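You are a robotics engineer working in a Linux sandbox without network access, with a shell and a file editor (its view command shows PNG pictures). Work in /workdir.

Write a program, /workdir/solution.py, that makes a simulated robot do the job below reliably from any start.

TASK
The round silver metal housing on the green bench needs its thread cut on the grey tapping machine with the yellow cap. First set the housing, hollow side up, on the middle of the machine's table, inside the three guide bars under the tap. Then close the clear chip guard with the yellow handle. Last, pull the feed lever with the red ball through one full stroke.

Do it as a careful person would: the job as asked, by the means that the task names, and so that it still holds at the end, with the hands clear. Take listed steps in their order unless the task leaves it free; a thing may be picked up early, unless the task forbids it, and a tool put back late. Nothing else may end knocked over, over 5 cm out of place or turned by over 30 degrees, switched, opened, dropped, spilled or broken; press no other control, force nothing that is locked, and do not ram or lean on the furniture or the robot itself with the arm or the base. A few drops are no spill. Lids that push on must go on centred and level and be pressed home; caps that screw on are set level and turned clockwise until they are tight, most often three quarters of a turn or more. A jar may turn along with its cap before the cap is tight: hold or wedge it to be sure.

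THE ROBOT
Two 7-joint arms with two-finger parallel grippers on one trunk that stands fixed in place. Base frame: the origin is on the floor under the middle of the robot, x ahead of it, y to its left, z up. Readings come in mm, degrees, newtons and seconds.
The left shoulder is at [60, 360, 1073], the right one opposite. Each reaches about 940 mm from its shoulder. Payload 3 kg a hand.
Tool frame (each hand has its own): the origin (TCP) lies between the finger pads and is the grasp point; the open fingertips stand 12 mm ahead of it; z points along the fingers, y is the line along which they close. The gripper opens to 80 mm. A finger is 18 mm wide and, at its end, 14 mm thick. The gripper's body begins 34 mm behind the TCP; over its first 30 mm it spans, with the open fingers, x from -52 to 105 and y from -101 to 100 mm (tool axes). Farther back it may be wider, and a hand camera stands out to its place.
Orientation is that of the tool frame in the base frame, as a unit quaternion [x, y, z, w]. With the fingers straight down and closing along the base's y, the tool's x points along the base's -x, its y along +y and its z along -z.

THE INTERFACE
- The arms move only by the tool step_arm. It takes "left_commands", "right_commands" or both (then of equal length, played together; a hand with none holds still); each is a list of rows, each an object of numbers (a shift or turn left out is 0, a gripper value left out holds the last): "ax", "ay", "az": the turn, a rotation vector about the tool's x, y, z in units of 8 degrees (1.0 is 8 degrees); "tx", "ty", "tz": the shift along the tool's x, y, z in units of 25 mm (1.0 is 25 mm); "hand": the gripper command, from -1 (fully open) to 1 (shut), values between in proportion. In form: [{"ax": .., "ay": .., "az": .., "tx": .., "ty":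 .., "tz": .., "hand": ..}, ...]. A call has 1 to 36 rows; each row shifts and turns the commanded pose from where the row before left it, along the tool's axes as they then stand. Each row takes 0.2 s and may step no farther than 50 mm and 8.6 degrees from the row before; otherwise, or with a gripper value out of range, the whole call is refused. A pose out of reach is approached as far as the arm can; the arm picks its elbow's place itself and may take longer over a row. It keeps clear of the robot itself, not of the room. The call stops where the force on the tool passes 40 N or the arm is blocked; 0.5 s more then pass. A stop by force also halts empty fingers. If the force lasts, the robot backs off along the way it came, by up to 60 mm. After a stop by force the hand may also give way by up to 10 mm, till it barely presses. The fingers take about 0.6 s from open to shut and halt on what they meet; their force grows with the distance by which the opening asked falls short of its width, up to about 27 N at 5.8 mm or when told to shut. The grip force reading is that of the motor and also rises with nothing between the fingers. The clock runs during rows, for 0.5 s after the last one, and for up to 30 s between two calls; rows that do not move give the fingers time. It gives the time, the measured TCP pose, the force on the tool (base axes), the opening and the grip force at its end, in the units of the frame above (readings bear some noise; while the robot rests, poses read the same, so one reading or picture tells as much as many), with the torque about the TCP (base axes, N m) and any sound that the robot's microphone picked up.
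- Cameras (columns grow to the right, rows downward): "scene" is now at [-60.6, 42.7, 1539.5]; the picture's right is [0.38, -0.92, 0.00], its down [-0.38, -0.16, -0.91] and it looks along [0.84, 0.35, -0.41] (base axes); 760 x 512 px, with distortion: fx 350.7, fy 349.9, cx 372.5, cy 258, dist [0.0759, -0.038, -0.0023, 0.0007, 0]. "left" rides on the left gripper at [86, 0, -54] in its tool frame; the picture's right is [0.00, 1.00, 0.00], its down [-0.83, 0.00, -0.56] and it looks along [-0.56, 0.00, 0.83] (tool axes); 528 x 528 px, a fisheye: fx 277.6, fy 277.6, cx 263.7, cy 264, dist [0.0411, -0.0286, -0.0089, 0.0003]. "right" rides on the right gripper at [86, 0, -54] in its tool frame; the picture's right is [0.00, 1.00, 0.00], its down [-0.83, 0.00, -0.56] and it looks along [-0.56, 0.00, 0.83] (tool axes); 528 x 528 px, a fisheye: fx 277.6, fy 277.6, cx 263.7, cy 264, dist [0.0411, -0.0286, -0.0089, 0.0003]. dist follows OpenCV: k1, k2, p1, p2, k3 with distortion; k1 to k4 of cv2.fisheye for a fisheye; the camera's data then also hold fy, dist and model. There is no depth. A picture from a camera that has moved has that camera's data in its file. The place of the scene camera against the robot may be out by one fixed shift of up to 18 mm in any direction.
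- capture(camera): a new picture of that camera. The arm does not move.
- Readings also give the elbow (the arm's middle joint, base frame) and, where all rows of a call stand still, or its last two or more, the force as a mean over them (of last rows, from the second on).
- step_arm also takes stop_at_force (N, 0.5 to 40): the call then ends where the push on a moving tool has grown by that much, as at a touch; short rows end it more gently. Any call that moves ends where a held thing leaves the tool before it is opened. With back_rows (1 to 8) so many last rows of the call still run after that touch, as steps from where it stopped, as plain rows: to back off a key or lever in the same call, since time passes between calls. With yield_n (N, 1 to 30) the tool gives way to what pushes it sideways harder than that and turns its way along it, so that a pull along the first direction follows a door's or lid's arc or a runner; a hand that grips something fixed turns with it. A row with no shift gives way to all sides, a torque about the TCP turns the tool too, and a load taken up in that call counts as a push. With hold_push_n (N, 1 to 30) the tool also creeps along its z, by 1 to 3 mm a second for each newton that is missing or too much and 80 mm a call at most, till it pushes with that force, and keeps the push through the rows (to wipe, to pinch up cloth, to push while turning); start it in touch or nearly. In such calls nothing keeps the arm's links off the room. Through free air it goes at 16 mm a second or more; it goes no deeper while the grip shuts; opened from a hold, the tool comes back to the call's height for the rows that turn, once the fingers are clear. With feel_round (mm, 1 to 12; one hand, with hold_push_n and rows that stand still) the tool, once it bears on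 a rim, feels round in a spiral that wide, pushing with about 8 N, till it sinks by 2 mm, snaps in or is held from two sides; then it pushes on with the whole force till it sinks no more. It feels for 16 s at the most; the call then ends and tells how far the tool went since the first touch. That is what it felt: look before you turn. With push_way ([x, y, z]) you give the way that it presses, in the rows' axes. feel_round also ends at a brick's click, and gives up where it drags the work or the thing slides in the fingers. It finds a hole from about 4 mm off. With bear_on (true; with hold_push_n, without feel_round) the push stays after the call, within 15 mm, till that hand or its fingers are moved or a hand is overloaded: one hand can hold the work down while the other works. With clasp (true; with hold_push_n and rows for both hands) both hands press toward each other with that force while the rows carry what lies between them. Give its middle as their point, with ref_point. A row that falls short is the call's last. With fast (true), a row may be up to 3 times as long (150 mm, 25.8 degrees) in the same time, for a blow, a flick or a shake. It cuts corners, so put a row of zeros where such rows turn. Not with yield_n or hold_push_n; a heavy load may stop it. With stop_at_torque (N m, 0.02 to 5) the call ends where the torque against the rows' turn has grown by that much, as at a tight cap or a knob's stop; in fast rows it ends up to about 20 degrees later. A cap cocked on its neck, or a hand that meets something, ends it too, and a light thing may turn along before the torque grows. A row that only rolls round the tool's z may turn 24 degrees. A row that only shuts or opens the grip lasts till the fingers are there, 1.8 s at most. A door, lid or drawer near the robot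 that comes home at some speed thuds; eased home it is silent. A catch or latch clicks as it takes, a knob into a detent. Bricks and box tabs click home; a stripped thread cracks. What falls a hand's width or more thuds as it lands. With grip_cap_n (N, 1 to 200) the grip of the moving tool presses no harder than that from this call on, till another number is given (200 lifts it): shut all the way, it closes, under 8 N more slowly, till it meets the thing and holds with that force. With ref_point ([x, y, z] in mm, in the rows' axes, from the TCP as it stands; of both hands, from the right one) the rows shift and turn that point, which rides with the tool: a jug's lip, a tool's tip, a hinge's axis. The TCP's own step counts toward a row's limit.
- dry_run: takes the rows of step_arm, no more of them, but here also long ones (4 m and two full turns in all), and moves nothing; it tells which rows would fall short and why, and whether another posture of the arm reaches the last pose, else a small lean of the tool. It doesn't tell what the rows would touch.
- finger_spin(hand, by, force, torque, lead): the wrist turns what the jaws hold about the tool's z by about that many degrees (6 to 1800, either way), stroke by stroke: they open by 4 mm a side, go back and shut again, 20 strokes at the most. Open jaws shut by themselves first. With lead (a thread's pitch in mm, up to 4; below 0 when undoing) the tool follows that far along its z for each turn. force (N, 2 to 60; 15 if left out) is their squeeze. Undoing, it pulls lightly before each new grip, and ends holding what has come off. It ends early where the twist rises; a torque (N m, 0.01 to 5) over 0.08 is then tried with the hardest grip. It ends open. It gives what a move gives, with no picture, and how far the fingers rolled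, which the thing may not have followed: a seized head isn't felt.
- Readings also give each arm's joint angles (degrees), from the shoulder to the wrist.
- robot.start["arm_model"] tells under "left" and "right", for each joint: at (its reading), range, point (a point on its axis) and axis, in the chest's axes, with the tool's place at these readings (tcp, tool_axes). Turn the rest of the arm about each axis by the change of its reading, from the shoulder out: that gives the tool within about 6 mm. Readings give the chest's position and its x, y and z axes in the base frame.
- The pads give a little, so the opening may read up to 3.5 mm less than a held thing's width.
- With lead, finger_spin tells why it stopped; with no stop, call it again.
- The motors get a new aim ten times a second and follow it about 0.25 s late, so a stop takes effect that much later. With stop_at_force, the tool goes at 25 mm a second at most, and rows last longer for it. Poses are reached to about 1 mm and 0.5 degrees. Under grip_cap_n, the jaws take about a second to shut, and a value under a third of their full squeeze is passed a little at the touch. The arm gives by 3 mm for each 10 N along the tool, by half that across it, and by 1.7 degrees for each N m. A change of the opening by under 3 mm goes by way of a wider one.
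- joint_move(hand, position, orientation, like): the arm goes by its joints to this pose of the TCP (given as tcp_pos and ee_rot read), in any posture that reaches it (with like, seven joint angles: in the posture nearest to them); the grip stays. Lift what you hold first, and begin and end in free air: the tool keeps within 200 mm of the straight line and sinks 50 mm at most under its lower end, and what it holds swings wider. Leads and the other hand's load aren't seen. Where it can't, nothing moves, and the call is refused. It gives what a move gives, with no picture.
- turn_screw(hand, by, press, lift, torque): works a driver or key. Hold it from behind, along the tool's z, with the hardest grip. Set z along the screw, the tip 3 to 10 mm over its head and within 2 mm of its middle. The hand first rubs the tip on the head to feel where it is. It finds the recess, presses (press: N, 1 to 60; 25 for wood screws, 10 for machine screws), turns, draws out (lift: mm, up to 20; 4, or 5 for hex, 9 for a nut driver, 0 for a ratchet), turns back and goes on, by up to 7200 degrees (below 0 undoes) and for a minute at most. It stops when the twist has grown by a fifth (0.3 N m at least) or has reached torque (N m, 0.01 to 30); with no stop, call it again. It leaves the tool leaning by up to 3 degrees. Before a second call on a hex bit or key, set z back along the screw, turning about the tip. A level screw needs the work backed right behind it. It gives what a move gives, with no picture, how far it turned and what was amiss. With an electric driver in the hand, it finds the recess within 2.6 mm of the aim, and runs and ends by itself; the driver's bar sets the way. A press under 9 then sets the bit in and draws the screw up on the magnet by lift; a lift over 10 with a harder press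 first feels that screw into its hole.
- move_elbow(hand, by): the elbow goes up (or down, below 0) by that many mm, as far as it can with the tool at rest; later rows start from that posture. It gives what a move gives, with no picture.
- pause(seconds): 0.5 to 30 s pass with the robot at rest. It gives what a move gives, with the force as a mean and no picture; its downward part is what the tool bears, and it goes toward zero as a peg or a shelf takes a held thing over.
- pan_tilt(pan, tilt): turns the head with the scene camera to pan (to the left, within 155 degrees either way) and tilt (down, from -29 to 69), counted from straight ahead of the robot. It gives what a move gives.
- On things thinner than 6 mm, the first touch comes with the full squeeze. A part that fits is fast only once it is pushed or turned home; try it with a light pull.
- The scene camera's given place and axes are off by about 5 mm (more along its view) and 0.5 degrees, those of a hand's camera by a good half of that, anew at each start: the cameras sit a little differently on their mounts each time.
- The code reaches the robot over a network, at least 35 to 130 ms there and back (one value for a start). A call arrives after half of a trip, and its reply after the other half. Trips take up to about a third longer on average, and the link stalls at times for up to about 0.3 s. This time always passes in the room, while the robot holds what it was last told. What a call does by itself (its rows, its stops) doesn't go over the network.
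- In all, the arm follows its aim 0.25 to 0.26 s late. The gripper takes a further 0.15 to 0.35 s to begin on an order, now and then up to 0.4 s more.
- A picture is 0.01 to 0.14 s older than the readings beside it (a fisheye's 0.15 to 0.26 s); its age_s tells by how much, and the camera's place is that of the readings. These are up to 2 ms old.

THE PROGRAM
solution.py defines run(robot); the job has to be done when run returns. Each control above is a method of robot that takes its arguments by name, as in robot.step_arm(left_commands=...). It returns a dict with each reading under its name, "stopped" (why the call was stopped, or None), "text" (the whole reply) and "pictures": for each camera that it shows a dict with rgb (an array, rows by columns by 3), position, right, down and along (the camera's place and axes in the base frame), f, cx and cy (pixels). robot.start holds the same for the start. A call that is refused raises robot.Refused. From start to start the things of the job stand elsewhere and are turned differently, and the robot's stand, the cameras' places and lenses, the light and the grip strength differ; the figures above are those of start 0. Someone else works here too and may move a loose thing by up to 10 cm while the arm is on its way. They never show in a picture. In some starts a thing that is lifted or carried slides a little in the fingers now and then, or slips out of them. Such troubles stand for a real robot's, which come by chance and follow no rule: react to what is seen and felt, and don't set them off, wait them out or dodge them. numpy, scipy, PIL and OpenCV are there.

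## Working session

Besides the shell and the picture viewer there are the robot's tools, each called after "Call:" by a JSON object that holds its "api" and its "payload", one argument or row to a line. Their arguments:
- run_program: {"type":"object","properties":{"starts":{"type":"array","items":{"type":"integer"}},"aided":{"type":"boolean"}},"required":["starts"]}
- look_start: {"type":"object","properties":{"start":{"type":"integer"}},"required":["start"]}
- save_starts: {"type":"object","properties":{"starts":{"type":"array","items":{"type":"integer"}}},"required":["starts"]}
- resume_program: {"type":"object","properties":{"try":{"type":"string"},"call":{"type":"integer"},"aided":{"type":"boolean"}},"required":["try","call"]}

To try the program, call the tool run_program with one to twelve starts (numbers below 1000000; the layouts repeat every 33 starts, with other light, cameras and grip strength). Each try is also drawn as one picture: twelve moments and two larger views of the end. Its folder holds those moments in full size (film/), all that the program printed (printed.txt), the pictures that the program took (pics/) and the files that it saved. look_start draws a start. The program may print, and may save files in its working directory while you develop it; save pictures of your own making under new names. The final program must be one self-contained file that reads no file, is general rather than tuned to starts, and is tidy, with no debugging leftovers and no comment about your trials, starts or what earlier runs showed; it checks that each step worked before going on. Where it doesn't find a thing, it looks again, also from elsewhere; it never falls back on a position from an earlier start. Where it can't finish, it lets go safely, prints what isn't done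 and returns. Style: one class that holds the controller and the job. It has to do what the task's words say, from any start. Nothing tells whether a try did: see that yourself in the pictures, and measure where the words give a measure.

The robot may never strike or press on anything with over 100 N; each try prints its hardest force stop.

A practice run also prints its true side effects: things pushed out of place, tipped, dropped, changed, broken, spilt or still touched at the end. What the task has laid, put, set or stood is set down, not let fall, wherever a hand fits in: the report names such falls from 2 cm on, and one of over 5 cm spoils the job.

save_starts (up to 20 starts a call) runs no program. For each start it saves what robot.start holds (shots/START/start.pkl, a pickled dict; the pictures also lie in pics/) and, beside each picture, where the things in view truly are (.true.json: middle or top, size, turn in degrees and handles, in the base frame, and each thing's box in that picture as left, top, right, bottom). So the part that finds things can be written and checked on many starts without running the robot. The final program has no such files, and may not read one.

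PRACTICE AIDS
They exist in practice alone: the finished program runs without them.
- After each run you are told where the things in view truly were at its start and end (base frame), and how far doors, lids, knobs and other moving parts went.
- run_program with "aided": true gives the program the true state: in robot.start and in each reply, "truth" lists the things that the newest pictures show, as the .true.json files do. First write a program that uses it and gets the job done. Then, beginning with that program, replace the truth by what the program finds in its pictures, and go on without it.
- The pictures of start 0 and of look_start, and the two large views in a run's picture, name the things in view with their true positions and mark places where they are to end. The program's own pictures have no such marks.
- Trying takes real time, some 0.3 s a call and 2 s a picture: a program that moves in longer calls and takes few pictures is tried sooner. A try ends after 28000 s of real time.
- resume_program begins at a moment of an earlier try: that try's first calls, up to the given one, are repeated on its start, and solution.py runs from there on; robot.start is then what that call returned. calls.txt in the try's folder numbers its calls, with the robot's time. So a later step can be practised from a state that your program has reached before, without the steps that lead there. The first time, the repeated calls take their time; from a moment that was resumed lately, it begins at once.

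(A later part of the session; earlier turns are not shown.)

```bash
cd /workdir && cat src/b_plan.py
```

```text
    # ------------------------------------------------------------------ planning

    def arm(self, hand, angles):
        """For rows of joint angles: the tool's pose, and a point and an axis of each joint."""
        model = self.robot.start["arm_model"][hand]
        turn = np.tile(np.array(self.readings["chest axes"], float).T, (len(angles), 1, 1))
        shift = np.tile(np.array(self.readings["chest position"], float), (len(angles), 1))
        changes = np.radians(angles - model["at"]).T[..., None, None]
        points, axes = [], []
        for point, axis, change in zip(np.array(model["point"]), np.array(model["axis"]), changes):
            points.append(turn @ point + shift)
            axes.append(turn @ axis)
            cross = np.cross(np.eye(3), axis / np.linalg.norm(axis))
            turn = turn @ (np.eye(3) + np.sin(change) * cross
                           + (1 - np.cos(change)) * (cross @ cross))
            shift = points[-1] - turn @ point
        tool = np.tile(np.eye(4), (len(angles), 1, 1))
        tool[:, :3, :3] = turn @ np.array(model["tool_axes"]).T
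        tool[:, :3, 3] = turn @ np.array(model["tcp"]) + shift
        return tool, np.stack(points, 1), np.stack(axes, 1)

    @staticmethod
    def offsets(points, blocks):
        """How far points lie beside, and over or under, each of some upright blocks."""
        blocks = np.array(blocks, np.float32)
        low, high, radius = blocks[:, 0:6:2], blocks[:, 1:6:2], blocks[:, 6]
        x, y, z = (np.abs(points[..., i, None].astype(np.float32) - (low + high)[:, i] / 2)
                   - (high - low)[:, i] / 2 for i in range(3))
        return np.hypot(np.maximum(x + radius, 0), np.maximum(y + radius, 0)) - radius, z

    def distance(self, points, blocks):
        beside, over = self.offsets(points, blocks)
        return np.hypot(np.maximum(beside, 0), np.maximum(over, 0)).min(-1)

    def coil_blocks(self):
        r = COIL_RADIUS + 6
        return [(x - r, x + r, y - r, y + r, BENCH, BENCH + COIL_HEIGHT, r) for x, y in self.coils]

    def clearance(self, hand, tool, points, axes, guard, handled):
        """The least distance between the arm, in each of its postures, and the room."""
        side = HANDS[hand]
        fingers = [(0, y * s, z, 11) for y, z in ((19, 2), (34, -22)) for s in (1, -1)]
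        own = np.vstack([HAND_BALLS, fingers]) * (1, side, 1, 1)
        upward = axes[:, 4] * side
        forearm = (points[:, None, 5] + FOREARM_BALLS[:, 0, None] * upward[:, None]
                   - FOREARM_BALLS[:, 1, None] * side * axes[:, None, 5])
        centres = np.concatenate([forearm, self.carried(tool, own[:, :3])], 1)
        centres = self.carried(np.linalg.inv(self.machine), centres)
        radii = np.concatenate([FOREARM_BALLS[:, 2], own[:, 3]])
        blocks = list(FIXTURES) + self.coil_blocks() + ([] if handled == "lever" else [LEVER])
        room = np.minimum(self.distance(centres, blocks),
                          self.distance(centres, (BENCH_TOP, TABLE)) + 10)
        others = {"guard": self.distance(
            self.carried(np.linalg.inv(self.pose(GUARD_HINGE, "y", -guard)), centres), GUARD)}
        if handled is None and self.housing is not None:
            x, y, z = self.housing[:3, 3]
            r = LUG_REACH
            others["housing"] = self.distance(centres, [(x - r, x + r, y - r, y + r, BENCH, z, r)])
        for name, apart in others.items():
            if name == handled:
                apart = apart + np.where(np.arange(len(radii)) >= len(radii) - 4, 100, 8)
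            room = np.minimum(room, apart)
        return (room - radii).min(1)

    def rehearse(self, hand, angles, routes, handled=None, guards=None):
        """Follow routes of poses with the arm's model, each from a posture of its own.

        Gives each route's margin and the posture that it ends in. A margin is the clearance in
        mm, less where the arm falls short, is stretched, folded or bent back, comes near a
        joint's end or swings its elbow over the shoulder; over 0 the route can be taken.
        Handled names what the fingers may touch, and guards the guard's angle at each pose.
        """
        routes = self.machine @ np.asarray(routes)
        low, high = np.array(self.robot.start["arm_model"][hand]["range"]).T
        tool, points, axes = self.arm(hand, angles)
        start, margin = tool, np.full(len(routes), 30.0)
        guards = [self.guard] * routes.shape[1] if guards is None else guards
        for index, guard in enumerate(guards):
            shift, turn = self.leg(start, routes[:, index])
            count = int(max(np.linalg.norm(shift, axis=1).max() / 25,
                            np.linalg.norm(turn, axis=1).max() / 0.12)) + 1
            for step in range(1, count + 1):
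                goal = start.copy()
                goal[:, :3, 3] += shift * step / count
                goal[:, :3, :3] = start[:, :3, :3] @ Rotation.from_rotvec(
                    turn * step / count).as_matrix()
                for _ in range(4 if step == count else 2):
                    angles = np.clip(angles + self.joint_step(tool, points, axes, goal), low, high)
                    tool, points, axes = self.arm(hand, angles)
                miss, twist = (np.linalg.norm(part, axis=1) for part in self.leg(tool, goal))
                shown = guard + (guards[max(index - 1, 0)] - guard) * (1 - step / count)
                margin = np.minimum.reduce([
                    margin, self.clearance(hand, tool, points, axes, shown, handled),
                    np.maximum(40 - 12 * (miss + 200 * twist), -200),
                    4 + 2 * np.minimum(angles - low, high - angles).min(1),
                    2 * angles[:, 1], angles[:, 3] - STRETCHED, 2 * (FOLDED - angles[:, 3]),
                    angles[:, 5] - BENT_BACK])
            start = routes[:, index]
        return margin, angles

    @staticmethod
    def joint_step(tool, points, axes, goal):
        """The least change of the joints that takes the tool to a nearby pose."""
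        jacobian = np.concatenate([np.cross(axes, tool[:, None, :3, 3] - points) / 300, axes], 2)
        turn = goal[:, :3, :3] @ np.swapaxes(tool[:, :3, :3], 1, 2)
        error = np.concatenate([(goal - tool)[:, :3, 3] / 300,
                                Rotation.from_matrix(turn).as_rotvec()], 1)
        square = np.swapaxes(jacobian, 1, 2) @ jacobian + 3e-4 * np.eye(6)
        change = np.degrees(jacobian @ np.linalg.solve(square, error[..., None]))[..., 0]
        return change / np.maximum(np.abs(change).max(1, keepdims=True) / 15, 1)

    def shoulder(self, hand):
        return self.carried(np.linalg.inv(self.machine), np.add(
            self.robot.start["arm_model"][hand]["point"][0], self.readings["chest position"]))

    def bearing(self, hand, point):
        """The heading that points from a shoulder to a point of the machine's frame."""
        x, y, _ = self.shoulder(hand) - point
        return np.degrees(np.arctan2(y, x))

    def swing_room(self, hand, postures):
        """The clearance of an arm that goes by its joints between postures and the parked one."""
        path = np.linspace(postures, np.tile(PARKED_POSTURE, (len(postures), 1)), 16)
        room = self.clearance(hand, *self.arm(hand, path.reshape(-1, 7)), self.guard, None)
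        return room.reshape(16, len(postures)).min(0)

    def open_spots(self, hand, places):
        """Tool poses in the open space before the machine, facing away from the shoulder."""
        return np.array([self.tool(place, self.bearing(hand, np.subtract(place, (200, 0, 0))), 35)
                         for place in places])

    def departures(self, hand, goal, whim):
        """Postures from which an arm may set off for a goal, each with a cost.

        First comes the one that it is in, at no cost; then those that it can swing to from its
        parked one, with the elbow at various heights.
        """
        if hand == self.hand and not self.parked:
            yield self.reading("joint angles"), 0
        places = list(itertools.product((340, 280, 400), (0, -130, 130, -260, 260), (300, 440)))
        angles = np.repeat(np.array(WORKING_POSTURES, float), len(places), axis=0)
        places = np.array(places * len(WORKING_POSTURES))
        spots = self.machine @ self.open_spots(hand, places + (0, goal[1, 3], 0))
        low, high = np.array(self.robot.start["arm_model"][hand]["range"]).T
        for _ in range(20):
            tool, points, axes = self.arm(hand, angles)
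            angles = np.clip(angles + self.joint_step(tool, points, axes, spots),
                             low + 13, high - 13)
        good = (np.abs(tool - spots).max((1, 2)) < 0.1) & (angles[:, 1] > 18) \
            & (angles[:, 3] < FOLDED - 18)
        good[good] = self.swing_room(hand, angles[good]) > 45
        if good.any():
            rise = (points[good, 3] - points[good, 0])[:, 2]
            detour = np.abs(places[good] - (350, 0, 300)).sum(1) / 4 \
                + self.random.uniform(0, 5 * whim, len(rise))
            chosen = (np.argmin(np.abs(rise - wanted) + detour) for wanted in ELBOW_RISES)
            for rank, index in enumerate(dict.fromkeys(chosen)):
                yield angles[good][index], 10 + 2 * rank

    def approaches(self, hand, start, goal, whim):
        """Ways between poses, each with a cost.

        They go straight, round by the space before the machine, or, with a whim, by chance.
        """
        ways = [([start, start, start, goal], 0.0)]
        middle = (start[1, 3] + goal[1, 3]) / 2
        drawn_back = self.pose((np.clip(170 - start[0, 3], 0, 70), 0, 0)) @ start
        for x, aside, tilt in itertools.product((200, 260, 320), (-130, 0, 130), (15, 40)):
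            heading = self.bearing(hand, np.array([x - 200, middle + aside, 0]))
            corners = [self.tool((x, middle + aside, max(end[2, 3], 90)), heading, tilt)
                       for end in (start, goal)]
            ways.append(([drawn_back, *corners, goal], 4 + abs(aside) / 100))
        for _ in range(2 * whim):
            corners = [self.tool(end[:3, 3] + self.random.uniform((0, -120, -20), (140, 120, 50)),
                                 self.heading(end) * self.random.uniform(0, 1)
                                 + self.random.uniform(-30, 30), self.random.uniform(10, 65))
                       for end in (start, start, goal)]
            ways.append(([*corners, goal], 8.0))
        return ways

    @staticmethod
    def worth(margin, cost):
        """How good a route is: a margin counts for it, and a slim one much against it."""
        return margin - cost - 50 * np.maximum(MARGIN - margin, 0)

    def plan(self, hand, start, routes, costs, whim, **scene):
        """The best of some routes from a posture: its margin and cost, itself and the way to it."""
        postures = self.rehearse(hand, np.tile(start, (len(routes), 1)), routes[:, :1])[1]
        ranked = np.argsort(-self.worth(self.rehearse(hand, postures, routes, **scene)[0], costs))
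        pose = np.linalg.inv(self.machine) @ self.arm(hand, start[None])[0][0]
        routes, ways, costs = (np.array(column) for column in zip(*(
            (routes[index], way, costs[index] + cost)
            for index in np.concatenate([ranked[:4], ranked[4:40:4]])
            for way, cost in self.approaches(hand, pose, routes[index, 0], whim))))
        before, postures = self.rehearse(hand, np.tile(start, (len(ways), 1)), ways)
        margin = np.minimum(before + 3, self.rehearse(hand, postures, routes, **scene)[0])
        best = self.worth(margin, costs).argmax()
        return margin[best], costs[best], routes[best], ways[best]

    def plans(self, options, whim, **scene):
        """Feasible plans for a task, until one has room to spare; the working hand's come first.

        Options gives, for a hand, pairs of a route and its cost; whim adds chance to the choice.
        A plan is its worth, the hand, the posture to swing to if any, the way and the route.
        """
        for hand in sorted(HANDS, key=lambda name: name != self.hand):
            pairs = list(options(hand))
            if not pairs:
                continue
            routes, costs = (np.array(column) for column in zip(*pairs))
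            costs = costs + self.random.uniform(0, whim, len(costs))
            for start, extra in self.departures(hand, routes[costs.argmin(), 0], whim):
                margin, cost, route, way = self.plan(hand, start, routes, costs, whim, **scene)
                if margin > self.least_margin:
                    yield self.worth(margin, cost + extra), hand, start if extra else None, \
                        way, route
                if margin > MARGIN + 5:
                    return

    def begin(self, what, *choices, opening=None, tries=4, **scene):
        """Take a hand to the start of the best route for a task, and give that route.

        The first choice of options that has a plan is taken. Each time that none has one, a
        little less room is asked for.
        """
        for attempt in range(tries):
            plans = next(filter(None, (list(self.plans(options, 10 * min(attempt, 2), **scene))
                                       for options in choices)), None)
            if not plans:
                self.least_margin = max(self.least_margin - 2, MARGIN - 8)
                continue
            _, hand, posture, way, route = max(plans, key=lambda plan: plan[0])
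            if posture is not None:
                self.withdraw()
                if not self.swing(hand, posture):
                    self.swing(hand, PARKED_POSTURE)
                    continue
                self.hand, self.parked = hand, False
            if self.move(*way):
                if opening is not None:
                    self.set_fingers(opening)
                return list(route)
        raise Unfinished(f"no arm has a clear way to {what}")

    def withdraw(self):
        """Take the working hand away from the machine and park it."""
        if self.parked:
            return
        places = list(itertools.product((280, 340, 420), (-150, 0, 150), (340, 480)))
        for whim, least in ((0, 0), (10, 0), (20, 0), (20, -10), (20, -10)):
            start = self.here()
            ways, costs = (np.array(column) for column in zip(*(
                (way, cost + np.linalg.norm((spot - start)[:3, 3]) / 50)
                for spot in self.open_spots(self.hand, places)
                for way, cost in self.approaches(self.hand, start, spot, whim))))
            margin, postures = self.rehearse(
                self.hand, np.tile(self.reading("joint angles"), (len(ways), 1)), ways)
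            margin = np.minimum(margin, self.swing_room(self.hand, postures) - 45)
            best = self.worth(margin, costs).argmax()
            if margin[best] > least and self.move(*ways[best]):
                self.swing(self.hand, PARKED_POSTURE)
                self.parked = True
                return
        raise Unfinished("the arm found no clear way back from the machine")
```

```bash
cd /workdir && cat src/d_job.py
```

```text
    # ------------------------------------------------------------------ looking

    def look(self, what, point, distances, tilts):
        """Bring a hand's camera to look at a point, and give its picture.

        Distances and tilts are listed with the most wanted first.
        """
        point = np.array(point, float)

        def options(hand):
            for (i, distance), (j, tilt), turn in itertools.product(
                    enumerate(distances), enumerate(tilts), (0, -20, 20, -40, 40)):
                aimed = self.tool(point, self.bearing(hand, point) / 2 + turn, tilt)
                yield [aimed @ self.pose(-CAMERA - distance * CAMERA_AXIS)], \
                    3 * (i + j) + abs(turn) / 8

        self.begin(f"a view of {what}", options)
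        return self.picture(self.hand)

    def survey(self):
        """Seek the machine, the coils and the housing with the head's camera; tell if found."""
        self.withdraw()
        first = self.readings["head pan, tilt"]
        for pan, tilt in (first, (0, 32), (25, 32), (-25, 32), (55, 32), (-55, 32)):
            if (pan, tilt) != tuple(self.readings["head pan, tilt"]):
                self.call("pan_tilt", pan=pan, tilt=tilt)
            picture = self.picture("scene")
            if self.housing is None:
                if not self.read_machine(picture):
                    continue
                self.coils = []
                self.read_coils(picture)
            if self.spot_housing(picture):
                return True
        return False

    def find_table(self):
        """Fix the machine's frame from nearby."""
        for distances, tilts in (((350, 310, 400), (78, 70, 62, 54)),
                                 ((290, 330), (70, 80, 60, 50)), ((420, 380), (66, 58, 76))):
            picture = self.look("the table", (30, 0, 0), distances, tilts)
            if self.read_table(picture, 20):
                self.read_coils(picture)
                return
        raise Unfinished("the machine's table was not made out")

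    def read_bench(self, picture):
        """Bring the table, the coils and the housing up to date; tell if the housing showed."""
        if self.floor_under(self.housing[:3, 3]) == 0:
            self.read_table(picture, 3)
        self.read_coils(picture)
        return self.read_housing(picture)

    def find_housing(self):
        """Fix the housing's pose from nearby, starting where it was last seen."""
        near = not self.parked and np.linalg.norm((self.here() - self.housing)[:3, 3]) < 130
        if near and self.read_bench(self.picture(self.hand)):
            return
        for distance, from_afar in ((210, False), (320, False), (260, True)):
            if from_afar:
                self.survey()
            place = self.housing[:3, 3]
            tilts = (34, 44, 24, 54, 12, 64) if place[0] > 170 else (66, 74, 58, 50)
            distances = distance, distance - 40, distance + 40
            if self.read_bench(self.look("the housing", place, distances, tilts)):
                return
        raise Unfinished("the housing was lost from sight")

    def find_guard(self):
        """Fix the guard's angle, from where the hand is or else from farther off."""
        angle = self.read_guard(self.picture(self.hand))
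        if angle is None:
            picture = self.look("the guard", self.handle_at(40), (260, 300), (75, 65, 85))
            angle = self.read_guard(picture)
        if angle is None:
            raise Unfinished("the guard's handle was not made out")
        self.guard = angle

    # ------------------------------------------------------------------ the housing

    def floor_under(self, place):
        """The height of what lies under the housing's middle."""
        return 0.0 if self.offsets(np.asarray(place), [TABLE])[0][0] < 0 else BENCH

    @staticmethod
    def lean(pose):
        return np.degrees(np.arccos(min(pose[2, 2], 1.0)))

    def stands_on_table(self):
        place = self.housing[:3, 3]
        return self.floor_under(place) == 0 and abs(place[2] - HOUSING_HEIGHT) < 5 \
            and self.lean(self.housing) < 3.5

    def room_at(self, places):
        """How far the housing, at some places, would stand from each coil and from the table."""
        return self.offsets(places, self.coil_blocks() + [TABLE])[0] - LUG_REACH

    def trails(self, start, landing):
        """Ways for the housing's rim from a place to a landing on the table, each with a cost.

        A trail lifts it a little, goes round the coils to the table's front, rises, moves
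        over the table and comes down. Only where no low way is open does it pass over a coil.
        """
        low, high = BENCH + HOUSING_HEIGHT + LIFT, HOUSING_HEIGHT + LIFT
        over = low + COIL_HEIGHT
        tops = np.array([BENCH + COIL_HEIGHT] * len(self.coils) + [0])
        gates = [(185, y) for y in (0, 35, -35, 80, -80)] + [(175, 130), (175, -130)]
        for (level, top, penalty), corner, gate in itertools.product(
                ((low, high, 0), (low, over, 20), (over, over, 40)),
                (None, (200, start[1]), (start[0], 60), (start[0], -60), (330, 0)),
                gates + [start[:2]] * bool(start[2] > HOUSING_HEIGHT - 5)):
            level = max(level, start[2] + LIFT)
            top = max(top, level)
            points = np.array([(*start[:2], level), (*(corner or start[:2]), level),
                               (*gate, level), (*gate, top), (landing, 0, top)])
            path = np.linspace(points[:-1], points[1:], 12).reshape(-1, 3)
            room = np.where(path[:, 2:] - HOUSING_HEIGHT > tops + 8, 99, self.room_at(path))
            if (room >= np.minimum(room[0] - 1, 2)).all():
                length = np.linalg.norm(np.diff(points, axis=0), axis=1).sum()
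                yield points, penalty + length / 40 + max(20 - room.min(), 0) / 2

    def best_trails(self, start, count):
        """So many of the best trails to each of the first two landings that no coil blocks."""
        free = [x for x in LANDINGS if (self.room_at(np.array([x, 0, 0]))[:-1] > 2).all()]
        for rank, landing in enumerate(free[:2]):
            for trail, cost in sorted(self.trails(start, landing), key=lambda t: t[1])[:count]:
                yield trail, cost + 3 * rank

    def carries(self, housing, grip, trail, headings=None):
        """Routes that take a held housing along a trail, with their costs.

        The grip is the tool's pose in the housing's frame. With headings to choose from, the
        routes end on the table; without, they end on the bench before it.
        """
        now, own = self.heading(housing @ grip), self.heading(grip)
        gate = trail[2]
        if headings is not None:
            places, cost = [*trail, (*trail[-1, :2], HOUSING_HEIGHT)], 0
        elif np.linalg.norm(gate - trail[0]) > 30 and self.room_at(gate).min() > 4:
            places, cost = [*trail[:3], gate, gate, (*gate[:2], BENCH + HOUSING_HEIGHT)], 40
            headings = now, now - 30, now + 30
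        else:
            return
        for heading in headings:
            route = [self.pose(place, "z", turn - own) @ grip
                     for place, turn in zip(places, [now] * 2 + [heading] * 4)]
            yield route + [self.backed(route[-1], 50)], cost + abs(heading - now) / 30

    def transfers(self, tilts, whole, hand):
        """Routes that grasp the housing's wall between two lugs and carry it.

        They take it the whole way to the table, or else to a handier place on the bench.
        """
        place = self.housing[:3, 3]
        headings = self.bearing(hand, np.zeros(3)) + np.arange(-45, 46, 22.5) if whole else None
        for (trail, cost), side, tilt, turn in itertools.product(
                self.best_trails(place, 1 if whole else 3), (1, -1), tilts, range(-70, 71, 14)):
            heading = self.bearing(hand, place) + turn
            from_lug = abs((heading + 90 * side - self.lugs + 60) % 120 - 60)
            if from_lug < 30:
                continue
            grip = self.tool((0, side * WALL_RADIUS, -GRIP_DEPTH), 0, tilt)
            turned = self.housing @ self.pose(axis="z", angle=heading)
            cost += abs(tilt - 34) / (2 if whole else 6) + max(42 - from_lug, 0) / 2
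            for route, more in self.carries(turned, grip, trail, headings):
                yield [self.backed(turned @ grip, 60), turned @ grip] + route, cost + more

    def grasp_housing(self):
        """Grip the housing's wall; tell whether it is in the fingers."""
        choices = (functools.partial(self.transfers, *kind) for kind in GRASPS)
        hover, grasp, *_ = self.begin("the housing", *choices, opening=WALL_OPENING,
                                      handled="housing")
        for distance in (30, 0):
            planned = self.housing[:3, 3]
            seen = self.read_rim(self.picture(self.hand), self.around(self.housing, 12),
                                 loose=self.lean(self.housing) > 0)
            if seen is None or np.linalg.norm(seen[:3, 3] - planned) > 12:
                self.move(hover)
                return False
            self.housing = seen
            grasp = self.pose(seen[:3, 3] - planned) @ grasp
            if not (self.move(self.backed(grasp, distance + 6), pace=5, touch=5)
                    and self.move(self.backed(grasp, distance), pace=1.5, touch=5)):
                if np.linalg.norm(self.here()[:3, 3] - grasp[:3, 3]) > 6:
                    self.move(hover)
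                    return False
        if 2 < self.set_fingers(0) < 12:
            self.grip = np.linalg.inv(self.housing) @ self.here()
            return True
        self.release()
        return False

    def follow_hold(self):
        """See how the housing hangs in the fingers; tell whether it is still in them."""
        expected = self.here() @ np.linalg.inv(self.grip)
        seen = self.read_rim(self.picture(self.hand), self.around(expected, 16, range(4, -21, -4)),
                             loose=True)
        if seen is None or self.reading("grip_width") < 1.5:
            self.housing = expected
            return False
        self.housing = seen
        self.grip = np.linalg.inv(seen) @ self.here()
        return True

    def holds_well(self):
        """Look whether the housing still hangs firmly and nearly level in the fingers."""
        return self.follow_hold() and self.grip[2, 3] < 7 - GRIP_DEPTH \
            and self.lean(self.housing) < 12

    def carry_housing(self):
        """Take the gripped housing to the table; put it down early where it slides."""
        start = self.housing[:3, 3]
        lifted = self.move(self.pose((0, 0, LIFT)) @ self.here(), pace=5)
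        if lifted and self.lean(self.housing) > 6:
            level = self.pose((*start[:2], HOUSING_HEIGHT + LIFT))
            lifted = self.move(self.pose(level[:3, 3] - start) @ self.housing @ self.grip,
                               level @ self.grip, pace=5, touch=8)
        if self.holds_well() and lifted:
            self.travel(self.housing[:3, 3] - (0, 0, LIFT))
        self.set_down()

    def travel(self, start):
        """Carry the lifted housing until it hangs over the table, or as far as that is safe."""
        headings = self.bearing(self.hand, np.zeros(3)) + np.arange(-60, 61, 10)
        options = [(route, cost + more) for trail, cost in self.best_trails(start, 3)
                   for ends in (headings, None)
                   for route, more in self.carries(self.housing, self.grip, trail, ends)]
        if not options:
            return
        routes, costs = (np.array(column) for column in zip(*options))
        postures = np.tile(self.reading("joint angles"), (len(routes), 1))
        margins = self.rehearse(self.hand, postures, routes, handled="housing")[0] + 1
        feasible = margins > self.least_margin
        if not feasible.any():
            return
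        best = np.argmax(np.where(feasible, np.minimum(2 * margins, margins + 10) - costs, -np.inf))
        *before, gate, raised, over, _, _ = routes[best]
        grip = self.grip
        if self.move(*before, gate, raised, pace=15, touch=10) and self.holds_well():
            change = np.linalg.inv(grip) @ self.grip
            if self.move(raised @ change, over @ change, pace=15, touch=6):
                self.follow_hold()
            elif self.reading("grip_width") > 1.5:
                self.move(raised @ change, pace=10, touch=10)
                self.follow_hold()

    def set_down(self):
        """Lower the housing, if it is still held, until it stands; then let it go."""
        if self.reading("grip_width") > 1.5:
            place = (self.here() @ np.linalg.inv(self.grip))[:3, 3]
            drop = place[2] - HOUSING_HEIGHT - self.floor_under(place)
            start = self.here()
            if drop < 7 or self.move(self.pose((0, 0, 7 - drop)) @ start, pace=4, touch=4):
                self.move(self.pose((0, 0, -drop - 12)) @ start, pace=1, touch=4)
        self.housing = self.here() @ np.linalg.inv(self.grip)
        self.release()

    def release(self):
        """Open the fingers and draw them out of the housing."""
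        if self.reading("grip_width") > 1.5:
            self.set_fingers(WALL_OPENING)
        self.grip = None
        self.move(self.backed(self.here(), 50), pace=8, touch=8)

    def pushes(self, _):
        """Routes on which two spread fingertips slide the housing to the table's middle."""
        x, y, _ = self.housing[:3, 3]
        run_up = self.pose(np.array([x, y, 0]) * (1 + 20 / np.hypot(x, y)))
        for turn, tilt, height in itertools.product(
                range(-40, 41, 10), (56, 50, 62, 68), (27, 33)):
            heading = np.degrees(np.arctan2(y, x)) + turn
            behind = self.pose(angle=heading)[:3, 0]
            end = self.tool(behind * PUSH_REACH + (0, 0, height), heading, tilt)
            above = self.pose(behind * 20 + (0, 0, 45))
            yield [above @ run_up @ end, run_up @ end, end, above @ end], \
                abs(turn) + abs(tilt - 56) / 3 + (height - 27)

    def slide_housing(self, tries):
        """Slide the housing to the table's middle, looking after each short push.

        It ends early where the middle comes to lie too far aside for this hand's heading.
        """
        _, start, end, _ = self.begin("the housing on the table", self.pushes,
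                                      opening=PUSH_OPENING, tries=tries, handled="housing")
        behind, beside = self.pose(angle=self.heading(end))[:3, :2].T
        stops = 0 if self.move(start, pace=8, touch=5) else 2
        for _ in range(12):
            seen = self.read_rim(self.picture(self.hand), self.around(self.housing, 32))
            if seen is None:
                break
            self.housing = seen
            aim = np.linalg.inv(self.machine) @ self.aims[self.hand]
            offset = seen[:3, 3] * (1, 1, 0)
            error = offset * (np.clip(6 / max(offset[0], 1), 0.6, 1), 1, 0)
            ahead = min(error @ behind, (aim - end)[:3, 3] @ behind + 9)
            if stops > 1 or ahead < 1.2 or abs(offset @ beside) > offset @ behind + 2:
                break
            way = -ahead * (behind + beside * np.clip(error @ beside / ahead, -0.65, 0.65))
            stops = 0 if self.move(self.pose(way) @ aim, pace=3, touch=10) else stops + 1
            self.housing = self.pose(way / 2) @ seen
        back = self.pose(behind * 20) @ self.here()
        self.move(back, self.pose(behind * 20 + (0, 0, 35)) @ back, pace=10)

    def bring_housing(self):
        """Carry and slide the housing, looking anew each time, until it is inside the bars."""
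        for _ in range(ATTEMPTS):
            self.find_housing()
            x, y, _ = self.housing[:3, 3]
            if self.stands_on_table() and np.hypot(x, y) < GUIDE_PLAY:
                return
            if self.stands_on_table() and abs(y) < 12 + x / 8:
                self.slide_housing(tries=4)
            elif self.grasp_housing():
                self.carry_housing()
        raise Unfinished("the housing did not come to stand inside the guide bars")

    def load_housing(self):
        """Set the housing inside the guide bars, and true it up there where a hand can."""
        try:
            self.bring_housing()
        except Unfinished:
            self.let_go()
            self.find_table()
            self.bring_housing()
        for _ in range(2):
            if np.hypot(*self.housing[:2, 3]) > CENTRED:
                with contextlib.suppress(Unfinished):
                    self.slide_housing(tries=1)
                self.bring_housing()

    # ------------------------------------------------------------------ guard and lever

    def swings(self):
        """The handle's angles on its way down, and how the shut fingers stand to it at each.

        While the guard is high the fingers' flat bears on the handle, later their tips. Both
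        come up to it along its own arc, so that they cannot wedge against it.
        """
        flat, tips = (15, 0, 0), (0, 0, -18)
        change = min(self.guard, 60)
        high = [*np.linspace(self.guard + 15, change, 7), change + 15] if self.guard > 65 else []
        low = [*np.linspace(change + 15, 8, 8), 0]
        return [(angle, flat) for angle in high] + [(angle, tips) for angle in low] \
            + [(0, (0, 0, -70))]

    def shut_guard(self):
        """Swing the guard down by its handle until it is seen to be shut."""
        for _ in range(3):
            steps = self.swings()

            def options(_):
                for heading, tilt in itertools.product((0, -15, 15, -30, 30), (50, 44, 57, 64)):
                    yield [self.tool(self.handle_at(angle), heading, tilt) @ self.pose(offset)
                           for angle, offset in steps], abs(heading) / 4 + abs(tilt - 50) / 3

            guards = np.minimum.accumulate([min(angle, self.guard) for angle, _ in steps])
            *swing, shut, away = self.begin("the guard", options, opening=0, handled="guard",
                                            guards=guards)
            if self.move(*swing, pace=6, touch=15):
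                self.move(self.pose((-8, 0, 0)) @ shut, pace=0.8, touch=4)
                self.guard = 0.0
            else:
                away = self.backed(self.here(), 60)
            self.move(away, pace=10)
            self.find_guard()
            if self.guard < 4:
                self.guard = 0.0
                return
        raise Unfinished("the guard did not shut")

    def strokes(self, _):
        """Routes on which the gripped ball goes through the lever's stroke."""
        for heading, top, bottom, short in itertools.product(
                (0, -8, 8, -16, 16), range(35, 100, 10), range(35, 90, 13), (0, 5)):
            arc = [self.backed(self.tool(self.ball_at(angle), heading, tilt), short)
                   for angle, tilt in zip(STROKE, np.linspace(top, bottom, len(STROKE)))]
            yield [self.backed(arc[0], 55)] + arc, \
                abs(heading) / 2 + short + abs(top - 65) / 10 + abs(bottom - 55) / 10

    def stroke(self, arc, press):
        """Pull the gripped ball down until the tap bears on the housing, and lead it back.

        The hand gives way to the sides as it goes. Tells whether the lever got to its end.
        """
        turns = Slerp(STROKE, Rotation.from_matrix(np.array(arc)[:, :3, :3]))
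        short = np.linalg.norm(arc[0][:3, 3] - self.ball_at(0))
        legs = list(np.linspace(0, FREE_STROKE, 21)[1:].reshape(5, 4)) \
            + list(np.arange(FREE_STROKE + 0.7, STROKE[-1], 0.7)[:, None])
        given = self.force() / STIFFNESS
        way, pressed = [self.pose(given) @ arc[0]], False
        for angles in legs:
            poses = np.array([self.pose(self.ball_at(angle) + given) for angle in angles])
            poses[:, :3, :3] = turns(angles).as_matrix()
            poses = self.backed(poses, short)
            free = angles[-1] <= FREE_STROKE
            if not self.move(*poses, pace=8 if free else 1.5):
                break
            way += list(poses) * int(free)
            force = self.force()
            along = np.cross((0, 1, 0), self.ball_at(angles[-1]) - LEVER_PIVOT)
            along /= np.linalg.norm(along)
            given = given + (force - along * (force @ along)) / STIFFNESS
            pressed = -force @ along > press
            if pressed or self.reading("grip_width") < BALL_RADIUS:
                break
        if self.reading("grip_width") > BALL_RADIUS:
            self.call("pause", seconds=2)
            self.move(*way[::-1], pace=15)
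        return pressed and not free

    def thread_is_cut(self):
        """Look whether the machine's OK lamp is lit."""
        for distances in ((250, 210, 300), (340, 380, 290)):
            lit = self.read_lamp(self.look("the lamps", OK_LAMP, distances, (85, 75, 95, 65)))
            if lit is not None:
                return lit
        raise Unfinished("the machine's lamps were not made out")

    def pull_lever(self):
        """Grip the ball and make a stroke; a firmer one only if the machine did not take it."""
        for press in PRESSES:
            _, *arc = self.begin("the lever", self.strokes, opening=70, handled="lever")
            stroked = False
            if self.move(arc[0], pace=5, touch=6) \
                    and abs(self.set_fingers(0) - 2 * BALL_RADIUS) < 8:
                stroked = self.stroke(arc, press)
            self.set_fingers(70)
            self.move(self.backed(self.here(), 55), pace=10)
            if stroked and self.thread_is_cut():
                return
        raise Unfinished("the machine did not take a full stroke of the lever")

    # ------------------------------------------------------------------ the whole job

    def find_things(self):
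        """Park both arms, look over the bench and fix the machine's frame."""
        for hand in HANDS:
            self.read_mount(dict(self.robot.start["pictures"][hand]), hand)
            self.swing(hand, PARKED_POSTURE)
            if hand not in self.mounts:
                self.read_mount(self.picture(hand), hand)
        if not self.survey():
            raise Unfinished("they did not show in any view")
        self.hand = min(HANDS, key=lambda hand: np.linalg.norm(
            self.shoulder(hand) - self.housing[:3, 3] / 4))
        self.find_table()

    def let_go(self):
        """Put down what is held and take the hand away, as far as that can be done."""
        try:
            if self.grip is not None:
                self.set_down()
            self.withdraw()
        except (Unfinished, self.robot.Refused) as trouble:
            print(f"The hand stays where it is: {trouble}.")

    def run(self):
        """Do the steps in their order, say how far they got, and clear the hands."""
        steps = [(self.find_things, "finding the machine and the housing"),
                 (self.load_housing, "setting the housing on the table"),
                 (self.shut_guard, "closing the guard"),
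                 (self.pull_lever, "pulling the lever")]
        try:
            while steps:
                steps[0][0]()
                steps.pop(0)
            print("The housing is on the table, the guard is shut and the lever was pulled.")
        except (Unfinished, self.robot.Refused) as trouble:
            print(f"Not done: {', '.join(name for _, name in steps)} ({trouble}).")
        self.let_go()


def run(robot):
    TappingJob(robot).run()
```

```bash
cd /workdir && cat src/c_eye.py
```

```text
    # ------------------------------------------------------------------ seeing

    @staticmethod
    def project(picture, points):
        """The columns and rows at which points of the base frame show; far off if they don't."""
        axes = np.array([picture[name] for name in ("right", "down", "along")], np.float32)
        local = (np.asarray(points) - picture["position"]).astype(np.float32) @ axes.T
        depth = np.maximum(local[..., 2], 1e-3)
        x, y = np.clip(local[..., 0] / depth, -9, 9), np.clip(local[..., 1] / depth, -9, 9)
        square = x * x + y * y + 1e-12
        k = [float(term) for term in picture["dist"]]
        if picture["model"] == "fisheye":
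            angle = np.arctan(np.sqrt(square))
            scale = angle * np.polyval(k[::-1] + [1], angle * angle) / np.sqrt(square)
            u, v = x * scale, y * scale
            shown = (angle < 1.03) & (y < 0.8)  # the hand's body hides what lies lower
        else:
            scale = 1 + square * (k[0] + square * (k[1] + square * k[4]))
            u = x * scale + 2 * k[2] * x * y + k[3] * (square + 2 * x * x)
            v = y * scale + 2 * k[3] * x * y + k[2] * (square + 2 * y * y)
            shown = square < 2
        return (np.where(shown, u * picture["f"] + picture["cx"], -999).astype(np.float32),
                np.where(shown, v * picture["fy"] + picture["cy"], -999).astype(np.float32))

    @staticmethod
    def sample(image, columns, rows):
        return cv2.remap(image, columns, rows, cv2.INTER_LINEAR)

    def shown_at(self, picture, image, places):
        """What an image, made from a picture, holds at a grid of places in the machine's frame."""
        return self.sample(image, *self.project(picture, self.carried(self.machine, places)))

    @staticmethod
    def blurred(image, width):
        return cv2.GaussianBlur(image, (0, 0), width)

    def colours(self, picture):
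        """How much each pixel looks like each of the colours that matter, from 0 to 1."""
        red, green, blue = np.log(picture["rgb"].astype(np.float32) + 12).transpose(2, 0, 1)
        warm, sunny, leafy = red - green, green - blue, green - (red + blue) / 2

        def over(values, low, high):
            return np.clip((values - low) / (high - low), 0, 1)

        return {"yellow": over(sunny, 0.45, 0.8) * over(warm, 0.5, 0.35) * over(warm, -0.2, -0.05),
                "red": over(warm, 0.45, 0.8) * over(sunny, 0.5, 0.3),
                "copper": over(warm, 0.2, 0.4) * over(sunny, 0.1, 0.3),
                "green": over(leafy, 0.12, 0.24) * over(warm, -0.08, -0.2),
                "black": over(np.maximum(red, green), 4.1, 3.7)}

    def edges(self, picture):
        """Each pixel's edge, as a vector at twice its normal's angle; faint and strong alike."""
        if "edges" not in picture:
            logs = self.blurred(np.log(picture["rgb"].astype(np.float32) + 25), 1.0)
            layers = np.dstack([logs.mean(2), 2.5 * (logs[..., 1] - logs[..., 0])])
            across, down = (cv2.Sobel(layers, -1, 1 - i, i, scale=1 / 8) for i in (0, 1))
            double = np.dstack([(across ** 2 - down ** 2).sum(2), 2 * (across * down).sum(2)])
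            power = (across ** 2 + down ** 2).sum(2)
            usual = np.sqrt(self.blurred(power, 4) + np.median(power) + 1e-4)
            picture["edges"] = double / (np.sqrt(power + 1e-9) * usual)[..., None]
        return picture["edges"]

    def edge_score(self, picture, lines, blur):
        """A function that tells how well short lines, carried by poses, lie on a picture's edges.

        The poses are in the machine's frame.
        """
        edges = self.blurred(self.edges(picture), blur) if blur else self.edges(picture)

        def score(poses):
            ends = self.carried(self.machine @ poses, lines.reshape(-1, 3))
            u, v = (part.reshape(len(poses), -1, 2) for part in self.project(picture, ends))
            du, dv = u[..., 1] - u[..., 0], v[..., 1] - v[..., 0]
            found = self.sample(edges, u.min(2) + np.abs(du) / 2, v.mean(2))
            fit = (found[..., 0] * (dv * dv - du * du) - found[..., 1] * 2 * du * dv) \
                / (du * du + dv * dv + 1e-6)
            return np.where(u.min(2) > 0, fit, 0).mean(1)

        return score

    @staticmethod
    def varied(pose, changes):
        """A pose shifted and turned about its origin, by rows of three mm and three degrees."""
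        poses = np.tile(pose, (len(changes), 1, 1))
        poses[:, :3, 3] += changes[:, :3]
        poses[:, :3, :3] = Rotation.from_rotvec(changes[:, 3:], degrees=True).as_matrix() \
            @ pose[:3, :3]
        return poses

    def fit(self, score, pose, spread, rounds=6, count=250):
        """The pose of the highest score near a given one, by ever narrower random trials."""
        spread = np.array(spread, float)
        middle, scatter = np.zeros(6), np.diag(spread ** 2)
        for _ in range(rounds):
            trials = np.clip(self.random.multivariate_normal(middle, scatter, count),
                             -2.5 * spread, 2.5 * spread)
            best = trials[np.argsort(-score(self.varied(pose, trials)))[:count // 12]]
            middle, scatter = best.mean(0), 1.2 * np.cov(best.T) + 0.1 * scatter
        pose = self.varied(pose, middle[None])
        return pose[0], score(pose)[0]

    def sharpness(self, picture, pose):
        """How many pixels a mm takes up at a pose."""
        return picture["f"] / np.linalg.norm(
            self.carried(self.machine, pose[:3, 3]) - picture["position"])

    def fit_lines(self, picture, lines, guesses, spread):
        """The pose near one of some guesses at which short lines lie best on a picture's edges."""
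        reach = max(spread) * self.sharpness(picture, guesses[0])
        stages = [(self.edge_score(picture, lines, blur), np.multiply(spread, min(size / reach, 1)))
                  for blur, size in ((np.clip(reach / 4, 1.5, 5), reach), (1.2, 5), (0, 2))]
        fits = []
        for pose in guesses:
            for score, narrowed in stages:
                pose, best = self.fit(score, pose, narrowed)
            fits.append((pose, best))
        return max(fits, key=lambda fit: fit[1])

    @staticmethod
    def arc(centre, radius, count, first=0, last=360):
        """Short lines along a level arc."""
        angles = np.radians(np.linspace(first, last, 2 * count + 1)[1::2, None] + (-1, 1))
        return centre + radius * np.stack([np.cos(angles), np.sin(angles), 0 * angles], -1)

    @staticmethod
    def line(start, end, count):
        """Short lines along a straight one."""
        shares = np.linspace(0, 1, 2 * count + 1)[1::2, None, None] + [[-0.01], [0.01]]
        return start + shares * np.subtract(end, start)

    def plan_view(self, picture, image, height):
        """An image laid out on a level plane over the bench; with each cell's place."""
        x, y = np.meshgrid(np.arange(-100, 460, CELL), np.arange(-480, 520, CELL), indexing="ij")
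        places = np.dstack([x, y, np.full(x.shape, height)])
        return self.shown_at(picture, image, places), places

    @staticmethod
    def ring_mean(view, inner, outer):
        """A plan view's mean over a ring round each cell."""
        steps = np.arange(-(outer // CELL), outer // CELL + 1) * CELL
        radius = np.hypot(*np.meshgrid(steps, steps))
        ring = ((radius >= inner) & (radius <= outer)).astype(np.float32)
        return cv2.filter2D(view, -1, ring / ring.sum(), borderType=cv2.BORDER_CONSTANT)

    def read_mount(self, picture, hand):
        """Learn where a hand's camera really sits, by how the open fingers show in its picture."""
        lines = np.concatenate([self.line((9, y * side, z), (9, y_end * side, z_end), 8)
                                for (y, z), (y_end, z_end) in FINGER_EDGES for side in (1, -1)])
        tool = np.linalg.inv(self.machine) @ self.measured_pose(hand)
        seen, score = self.fit_lines(picture, lines, [tool] * 3, (4, 4, 4, 0, 0, 0))
        self.debug = score
        if score > 0.6:
            into_tool = np.linalg.inv(self.machine @ seen)
            self.mounts[hand] = self.carried(into_tool, picture["position"])

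    def machine_score(self, picture, colours, blur):
        """A function that tells how well the machine's colours show at poses of the base frame."""
        images = {name: self.blurred(image, blur) for name, image in colours.items()}

        def score(poses):
            total = 0
            for colour, weight, low, high in PATCHES:
                points = np.array(list(itertools.product(*(
                    np.linspace(a, b, 4 if a != b else 1) for a, b in zip(low, high)))))
                pixels = self.project(picture, self.carried(poses, points))
                total += weight * self.sample(images[colour], *pixels).mean(1)
            return total / sum(max(patch[1], 0) for patch in PATCHES)

        return score

    def read_machine(self, picture):
        """Set the machine's frame roughly, by its yellow cap and what stands round that."""
        colours = self.colours(picture)
        x, y = np.meshgrid(np.arange(0, 1300, 14), np.arange(-1200, 1200, 14))
        caps = np.dstack([x, y, np.full(x.shape, TABLE_HEIGHT + 400)])
        caps = caps[self.sample(self.blurred(colours["yellow"], 3),
                                *self.project(picture, caps)) > 0.75]
        if not len(caps):
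            return False
        caps = caps[self.random.integers(len(caps), size=6000)]
        facing = np.degrees(np.arctan2(-caps[:, 1], -caps[:, 0]))
        poses = self.varied(np.eye(4), np.column_stack([
            caps[:, :2] + self.random.normal(0, 15, (len(caps), 2)),
            np.tile((TABLE_HEIGHT, 0, 0), (len(caps), 1)),
            facing + self.random.uniform(-70, 70, len(caps))]))
        rough, fine = (self.machine_score(picture, colours, blur) for blur in (4, 1.5))
        fits = [self.fit(fine, self.fit(rough, pose, (20, 20, 8, 0, 0, 8))[0], (8, 8, 6, 0, 0, 3))
                for pose in poses[np.argsort(-rough(poses))[:3]]]
        frame, score = max(fits, key=lambda fit: fit[1])
        if score < 0.55:
            return False
        self.machine = self.pose((0, 0, TABLE_HEIGHT - frame[2, 3])) @ frame
        self.read_table(picture, 25)
        return True

    def read_table(self, picture, spread):
        """Correct the machine's frame by the table's outline and its guide bars."""
        lines = [self.line((TABLE_FRONT, -88, 0), (TABLE_FRONT, 88, 0), 22),
                 self.line((TABLE_FRONT, -88, BENCH), (TABLE_FRONT, 88, BENCH), 8),
                 self.line((-64.5, -42, 6), (-64.5, 42, 6), 8)]
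        for side in (1, -1):
            lines += [self.line((-120, 110.3 * side, 0), (78, 110.3 * side, 0), 16),
                      self.arc((78, 88.3 * side, 0), 22, 8, 0, 90 * side)]
            lines += [self.line((-42, y * side, 6.5), (42, y * side, 6.5), 8) for y in (64, 75)]
            lines += [self.line((x, 66 * side, 6.5), (x, 73 * side, 6.5), 3) for x in (-44.5, 43.5)]
        change, score = self.fit_lines(picture, np.concatenate(lines), [np.eye(4)] * 3,
                                       np.array([1, 1, 0, 0, 0, 0.15]) * spread)
        self.debug = score
        if score > 0.4:
            self.machine = self.machine @ change
        return score > 0.4

    def read_coils(self, picture):
        """Note the copper rings with a black middle, and forget those where the bench shows."""
        colours = self.colours(picture)
        height = BENCH + COIL_HEIGHT - 4
        shown, places = self.plan_view(picture, np.ones_like(colours["black"]), height)
        copper, black, green = (self.plan_view(picture, colours[name], height)[0]
                                for name in ("copper", "black", "green"))

        def disc(middle, radius):
            return np.linalg.norm(places[..., :2] - middle, axis=2) < radius

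        self.coils = [coil for coil in self.coils if green[disc(coil, COIL_RADIUS)].mean() < 0.6]
        like = self.ring_mean(copper, 30, 48) * self.ring_mean(black, 0, 24)
        while like.max() > 0.2:
            place = places[np.unravel_index(like.argmax(), like.shape)][:2]
            if shown[disc(place, COIL_RADIUS + 14)].mean() > 0.99:
                self.coils = [coil for coil in self.coils if np.linalg.norm(coil - place) > 85]
                self.coils.append(place)
            like[disc(place, 2 * COIL_RADIUS - 5)] = 0

    def spot_housing(self, picture):
        """Place the housing roughly: on the disc of its size that is least like the bench."""
        green, places = self.plan_view(picture, self.colours(picture)["green"],
                                       BENCH + HOUSING_HEIGHT)
        shown = self.plan_view(picture, np.ones(picture["rgb"].shape[:2], np.float32), 0)[0]
        like = self.ring_mean(shown - green, 0, 52) + self.ring_mean(green, 62, 80) / 2
        like[self.offsets(places, self.coil_blocks() + [TABLE])[0].min(2) < 30] = 0
        like[self.offsets(places, FIXTURES[-2:])[0].min(2) < 45] = 0
        like[places[..., 0] > BENCH_TOP[1] - 15] = 0
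        self.debug = like, places
        if like.max() > 1.18:
            self.housing = self.pose(places[np.unravel_index(like.argmax(), like.shape)])
        return like.max() > 1.18

    def read_rim(self, picture, poses, loose=False):
        """The housing's pose, refined from the likeliest of some trial poses; or None.

        Loose lets it rise, sink and lean as well.
        """
        lines = np.concatenate([self.arc((0, 0, z), radius, count) for radius, z, count in RINGS])
        blur = np.clip(1.2 * self.sharpness(picture, poses[len(poses) // 2]), 1.5, 3.5)
        like = self.edge_score(picture, lines, blur)(poses)
        guesses = []
        for _ in range(3):
            guesses.append(poses[like.argmax()])
            like[np.linalg.norm((poses - guesses[-1])[:, :3, 3], axis=1) < 7] = -1
        pose, score = self.fit_lines(picture, lines, guesses, (3, 3) + (3 * loose,) * 3 + (0,))
        self.debug = score
        return pose if score > 0.65 else None

    def around(self, pose, reach, heights=(0,)):
        """Trial poses on a level grid round a pose, at some heights over it."""
        steps = np.arange(-reach, reach + 1, CELL)
        return self.varied(pose, np.array(list(
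            itertools.product(steps, steps, heights, [0], [0], [0])), float))

    def resting_poses(self, place, reach):
        """Trial poses round a place: standing on the bench or table, and leaning on its edge."""
        poses = self.around(self.pose((*place[:2], 0)), reach)
        middles = poses[:, :3, 3].copy()
        gap, *near = (self.offsets(middles + step, [TABLE])[0][:, 0]
                      for step in ((0, 0, 0), (1, 0, 0), (0, 1, 0)))
        poses[:, 2, 3] = HOUSING_HEIGHT + np.where(gap < 0, 0, BENCH)
        edge = (gap > 0) & (gap < HOUSING_RADIUS)
        outward = np.column_stack([near[0] - gap, near[1] - gap, 0 * gap])[edge]
        lean = np.arctan2(-BENCH, gap[edge, None] + 0.85 * HOUSING_RADIUS)
        feet = middles[edge] + (BENCH + HOUSING_RADIUS * np.sin(lean)) * (0, 0, 1)
        leaning = self.varied(np.eye(4), np.hstack([
            feet, np.degrees(lean) * np.cross((0, 0, 1), outward)]))
        standing = poses[~edge | (gap > HOUSING_RADIUS - 6)]
        return standing, leaning @ self.pose((0, 0, HOUSING_HEIGHT))

    def read_housing(self, picture):
        """Seek the housing, hollow side up, round its last place; set its pose and lugs' angle."""
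        standing, leaning = self.resting_poses(self.housing[:3, 3], 132)
        pose = self.read_rim(picture, standing)
        if pose is None and len(leaning):
            pose = self.read_rim(picture, leaning, loose=True)
        if pose is None:
            return False
        lug = np.concatenate([self.arc((54, 0, 0), 6, 12), self.arc((54, 0, 0), 2.5, 6)])
        lugs = np.concatenate([self.carried(self.pose(angle=angle), lug)
                               for angle in (0, 120, 240)])
        turns = np.array([pose @ self.pose(axis="z", angle=angle) for angle in range(120)])
        self.housing = pose
        self.lugs = float(self.edge_score(picture, lugs, 0.8)(turns).argmax())
        return True

    def read_guard(self, picture):
        """The guard's angle, by where its yellow handle shows and how long it looks."""
        angles = np.arange(0.0, GUARD_OPEN + 1)
        yellow = self.blurred(self.colours(picture)["yellow"], 2)

        def shown(steps):
            places = np.array([self.handle_at(angle) for angle in angles])[:, None] \
                + np.outer(np.concatenate([steps, -steps]), (0, 1, 0))
            return self.shown_at(picture, yellow, places)

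        like = shown(HANDLE_END - np.arange(1, 12)).mean(1) \
            - shown(HANDLE_END + np.arange(1, 12)).mean(1)
        self.debug = like
        return angles[like.argmax()] if like.max() > 0.55 else None

    def read_lamp(self, picture):
        """Whether the OK lamp shines like the power lamp beside it; None if that doesn't show."""
        green = self.blurred(picture["rgb"][..., 1].astype(np.float32), 1.5)
        window = np.array(list(itertools.product([0], range(-12, 13, 2), range(-12, 13, 2))))
        power, ok = self.shown_at(picture, green, np.array([ON_LAMP + window, OK_LAMP + window]))
        self.debug = power.max(), np.median(power), ok.max(), np.median(ok)
        if power.max() < max(2 * np.median(power), 120):
            return None
        return ok.max() > 0.7 * power.max()
```

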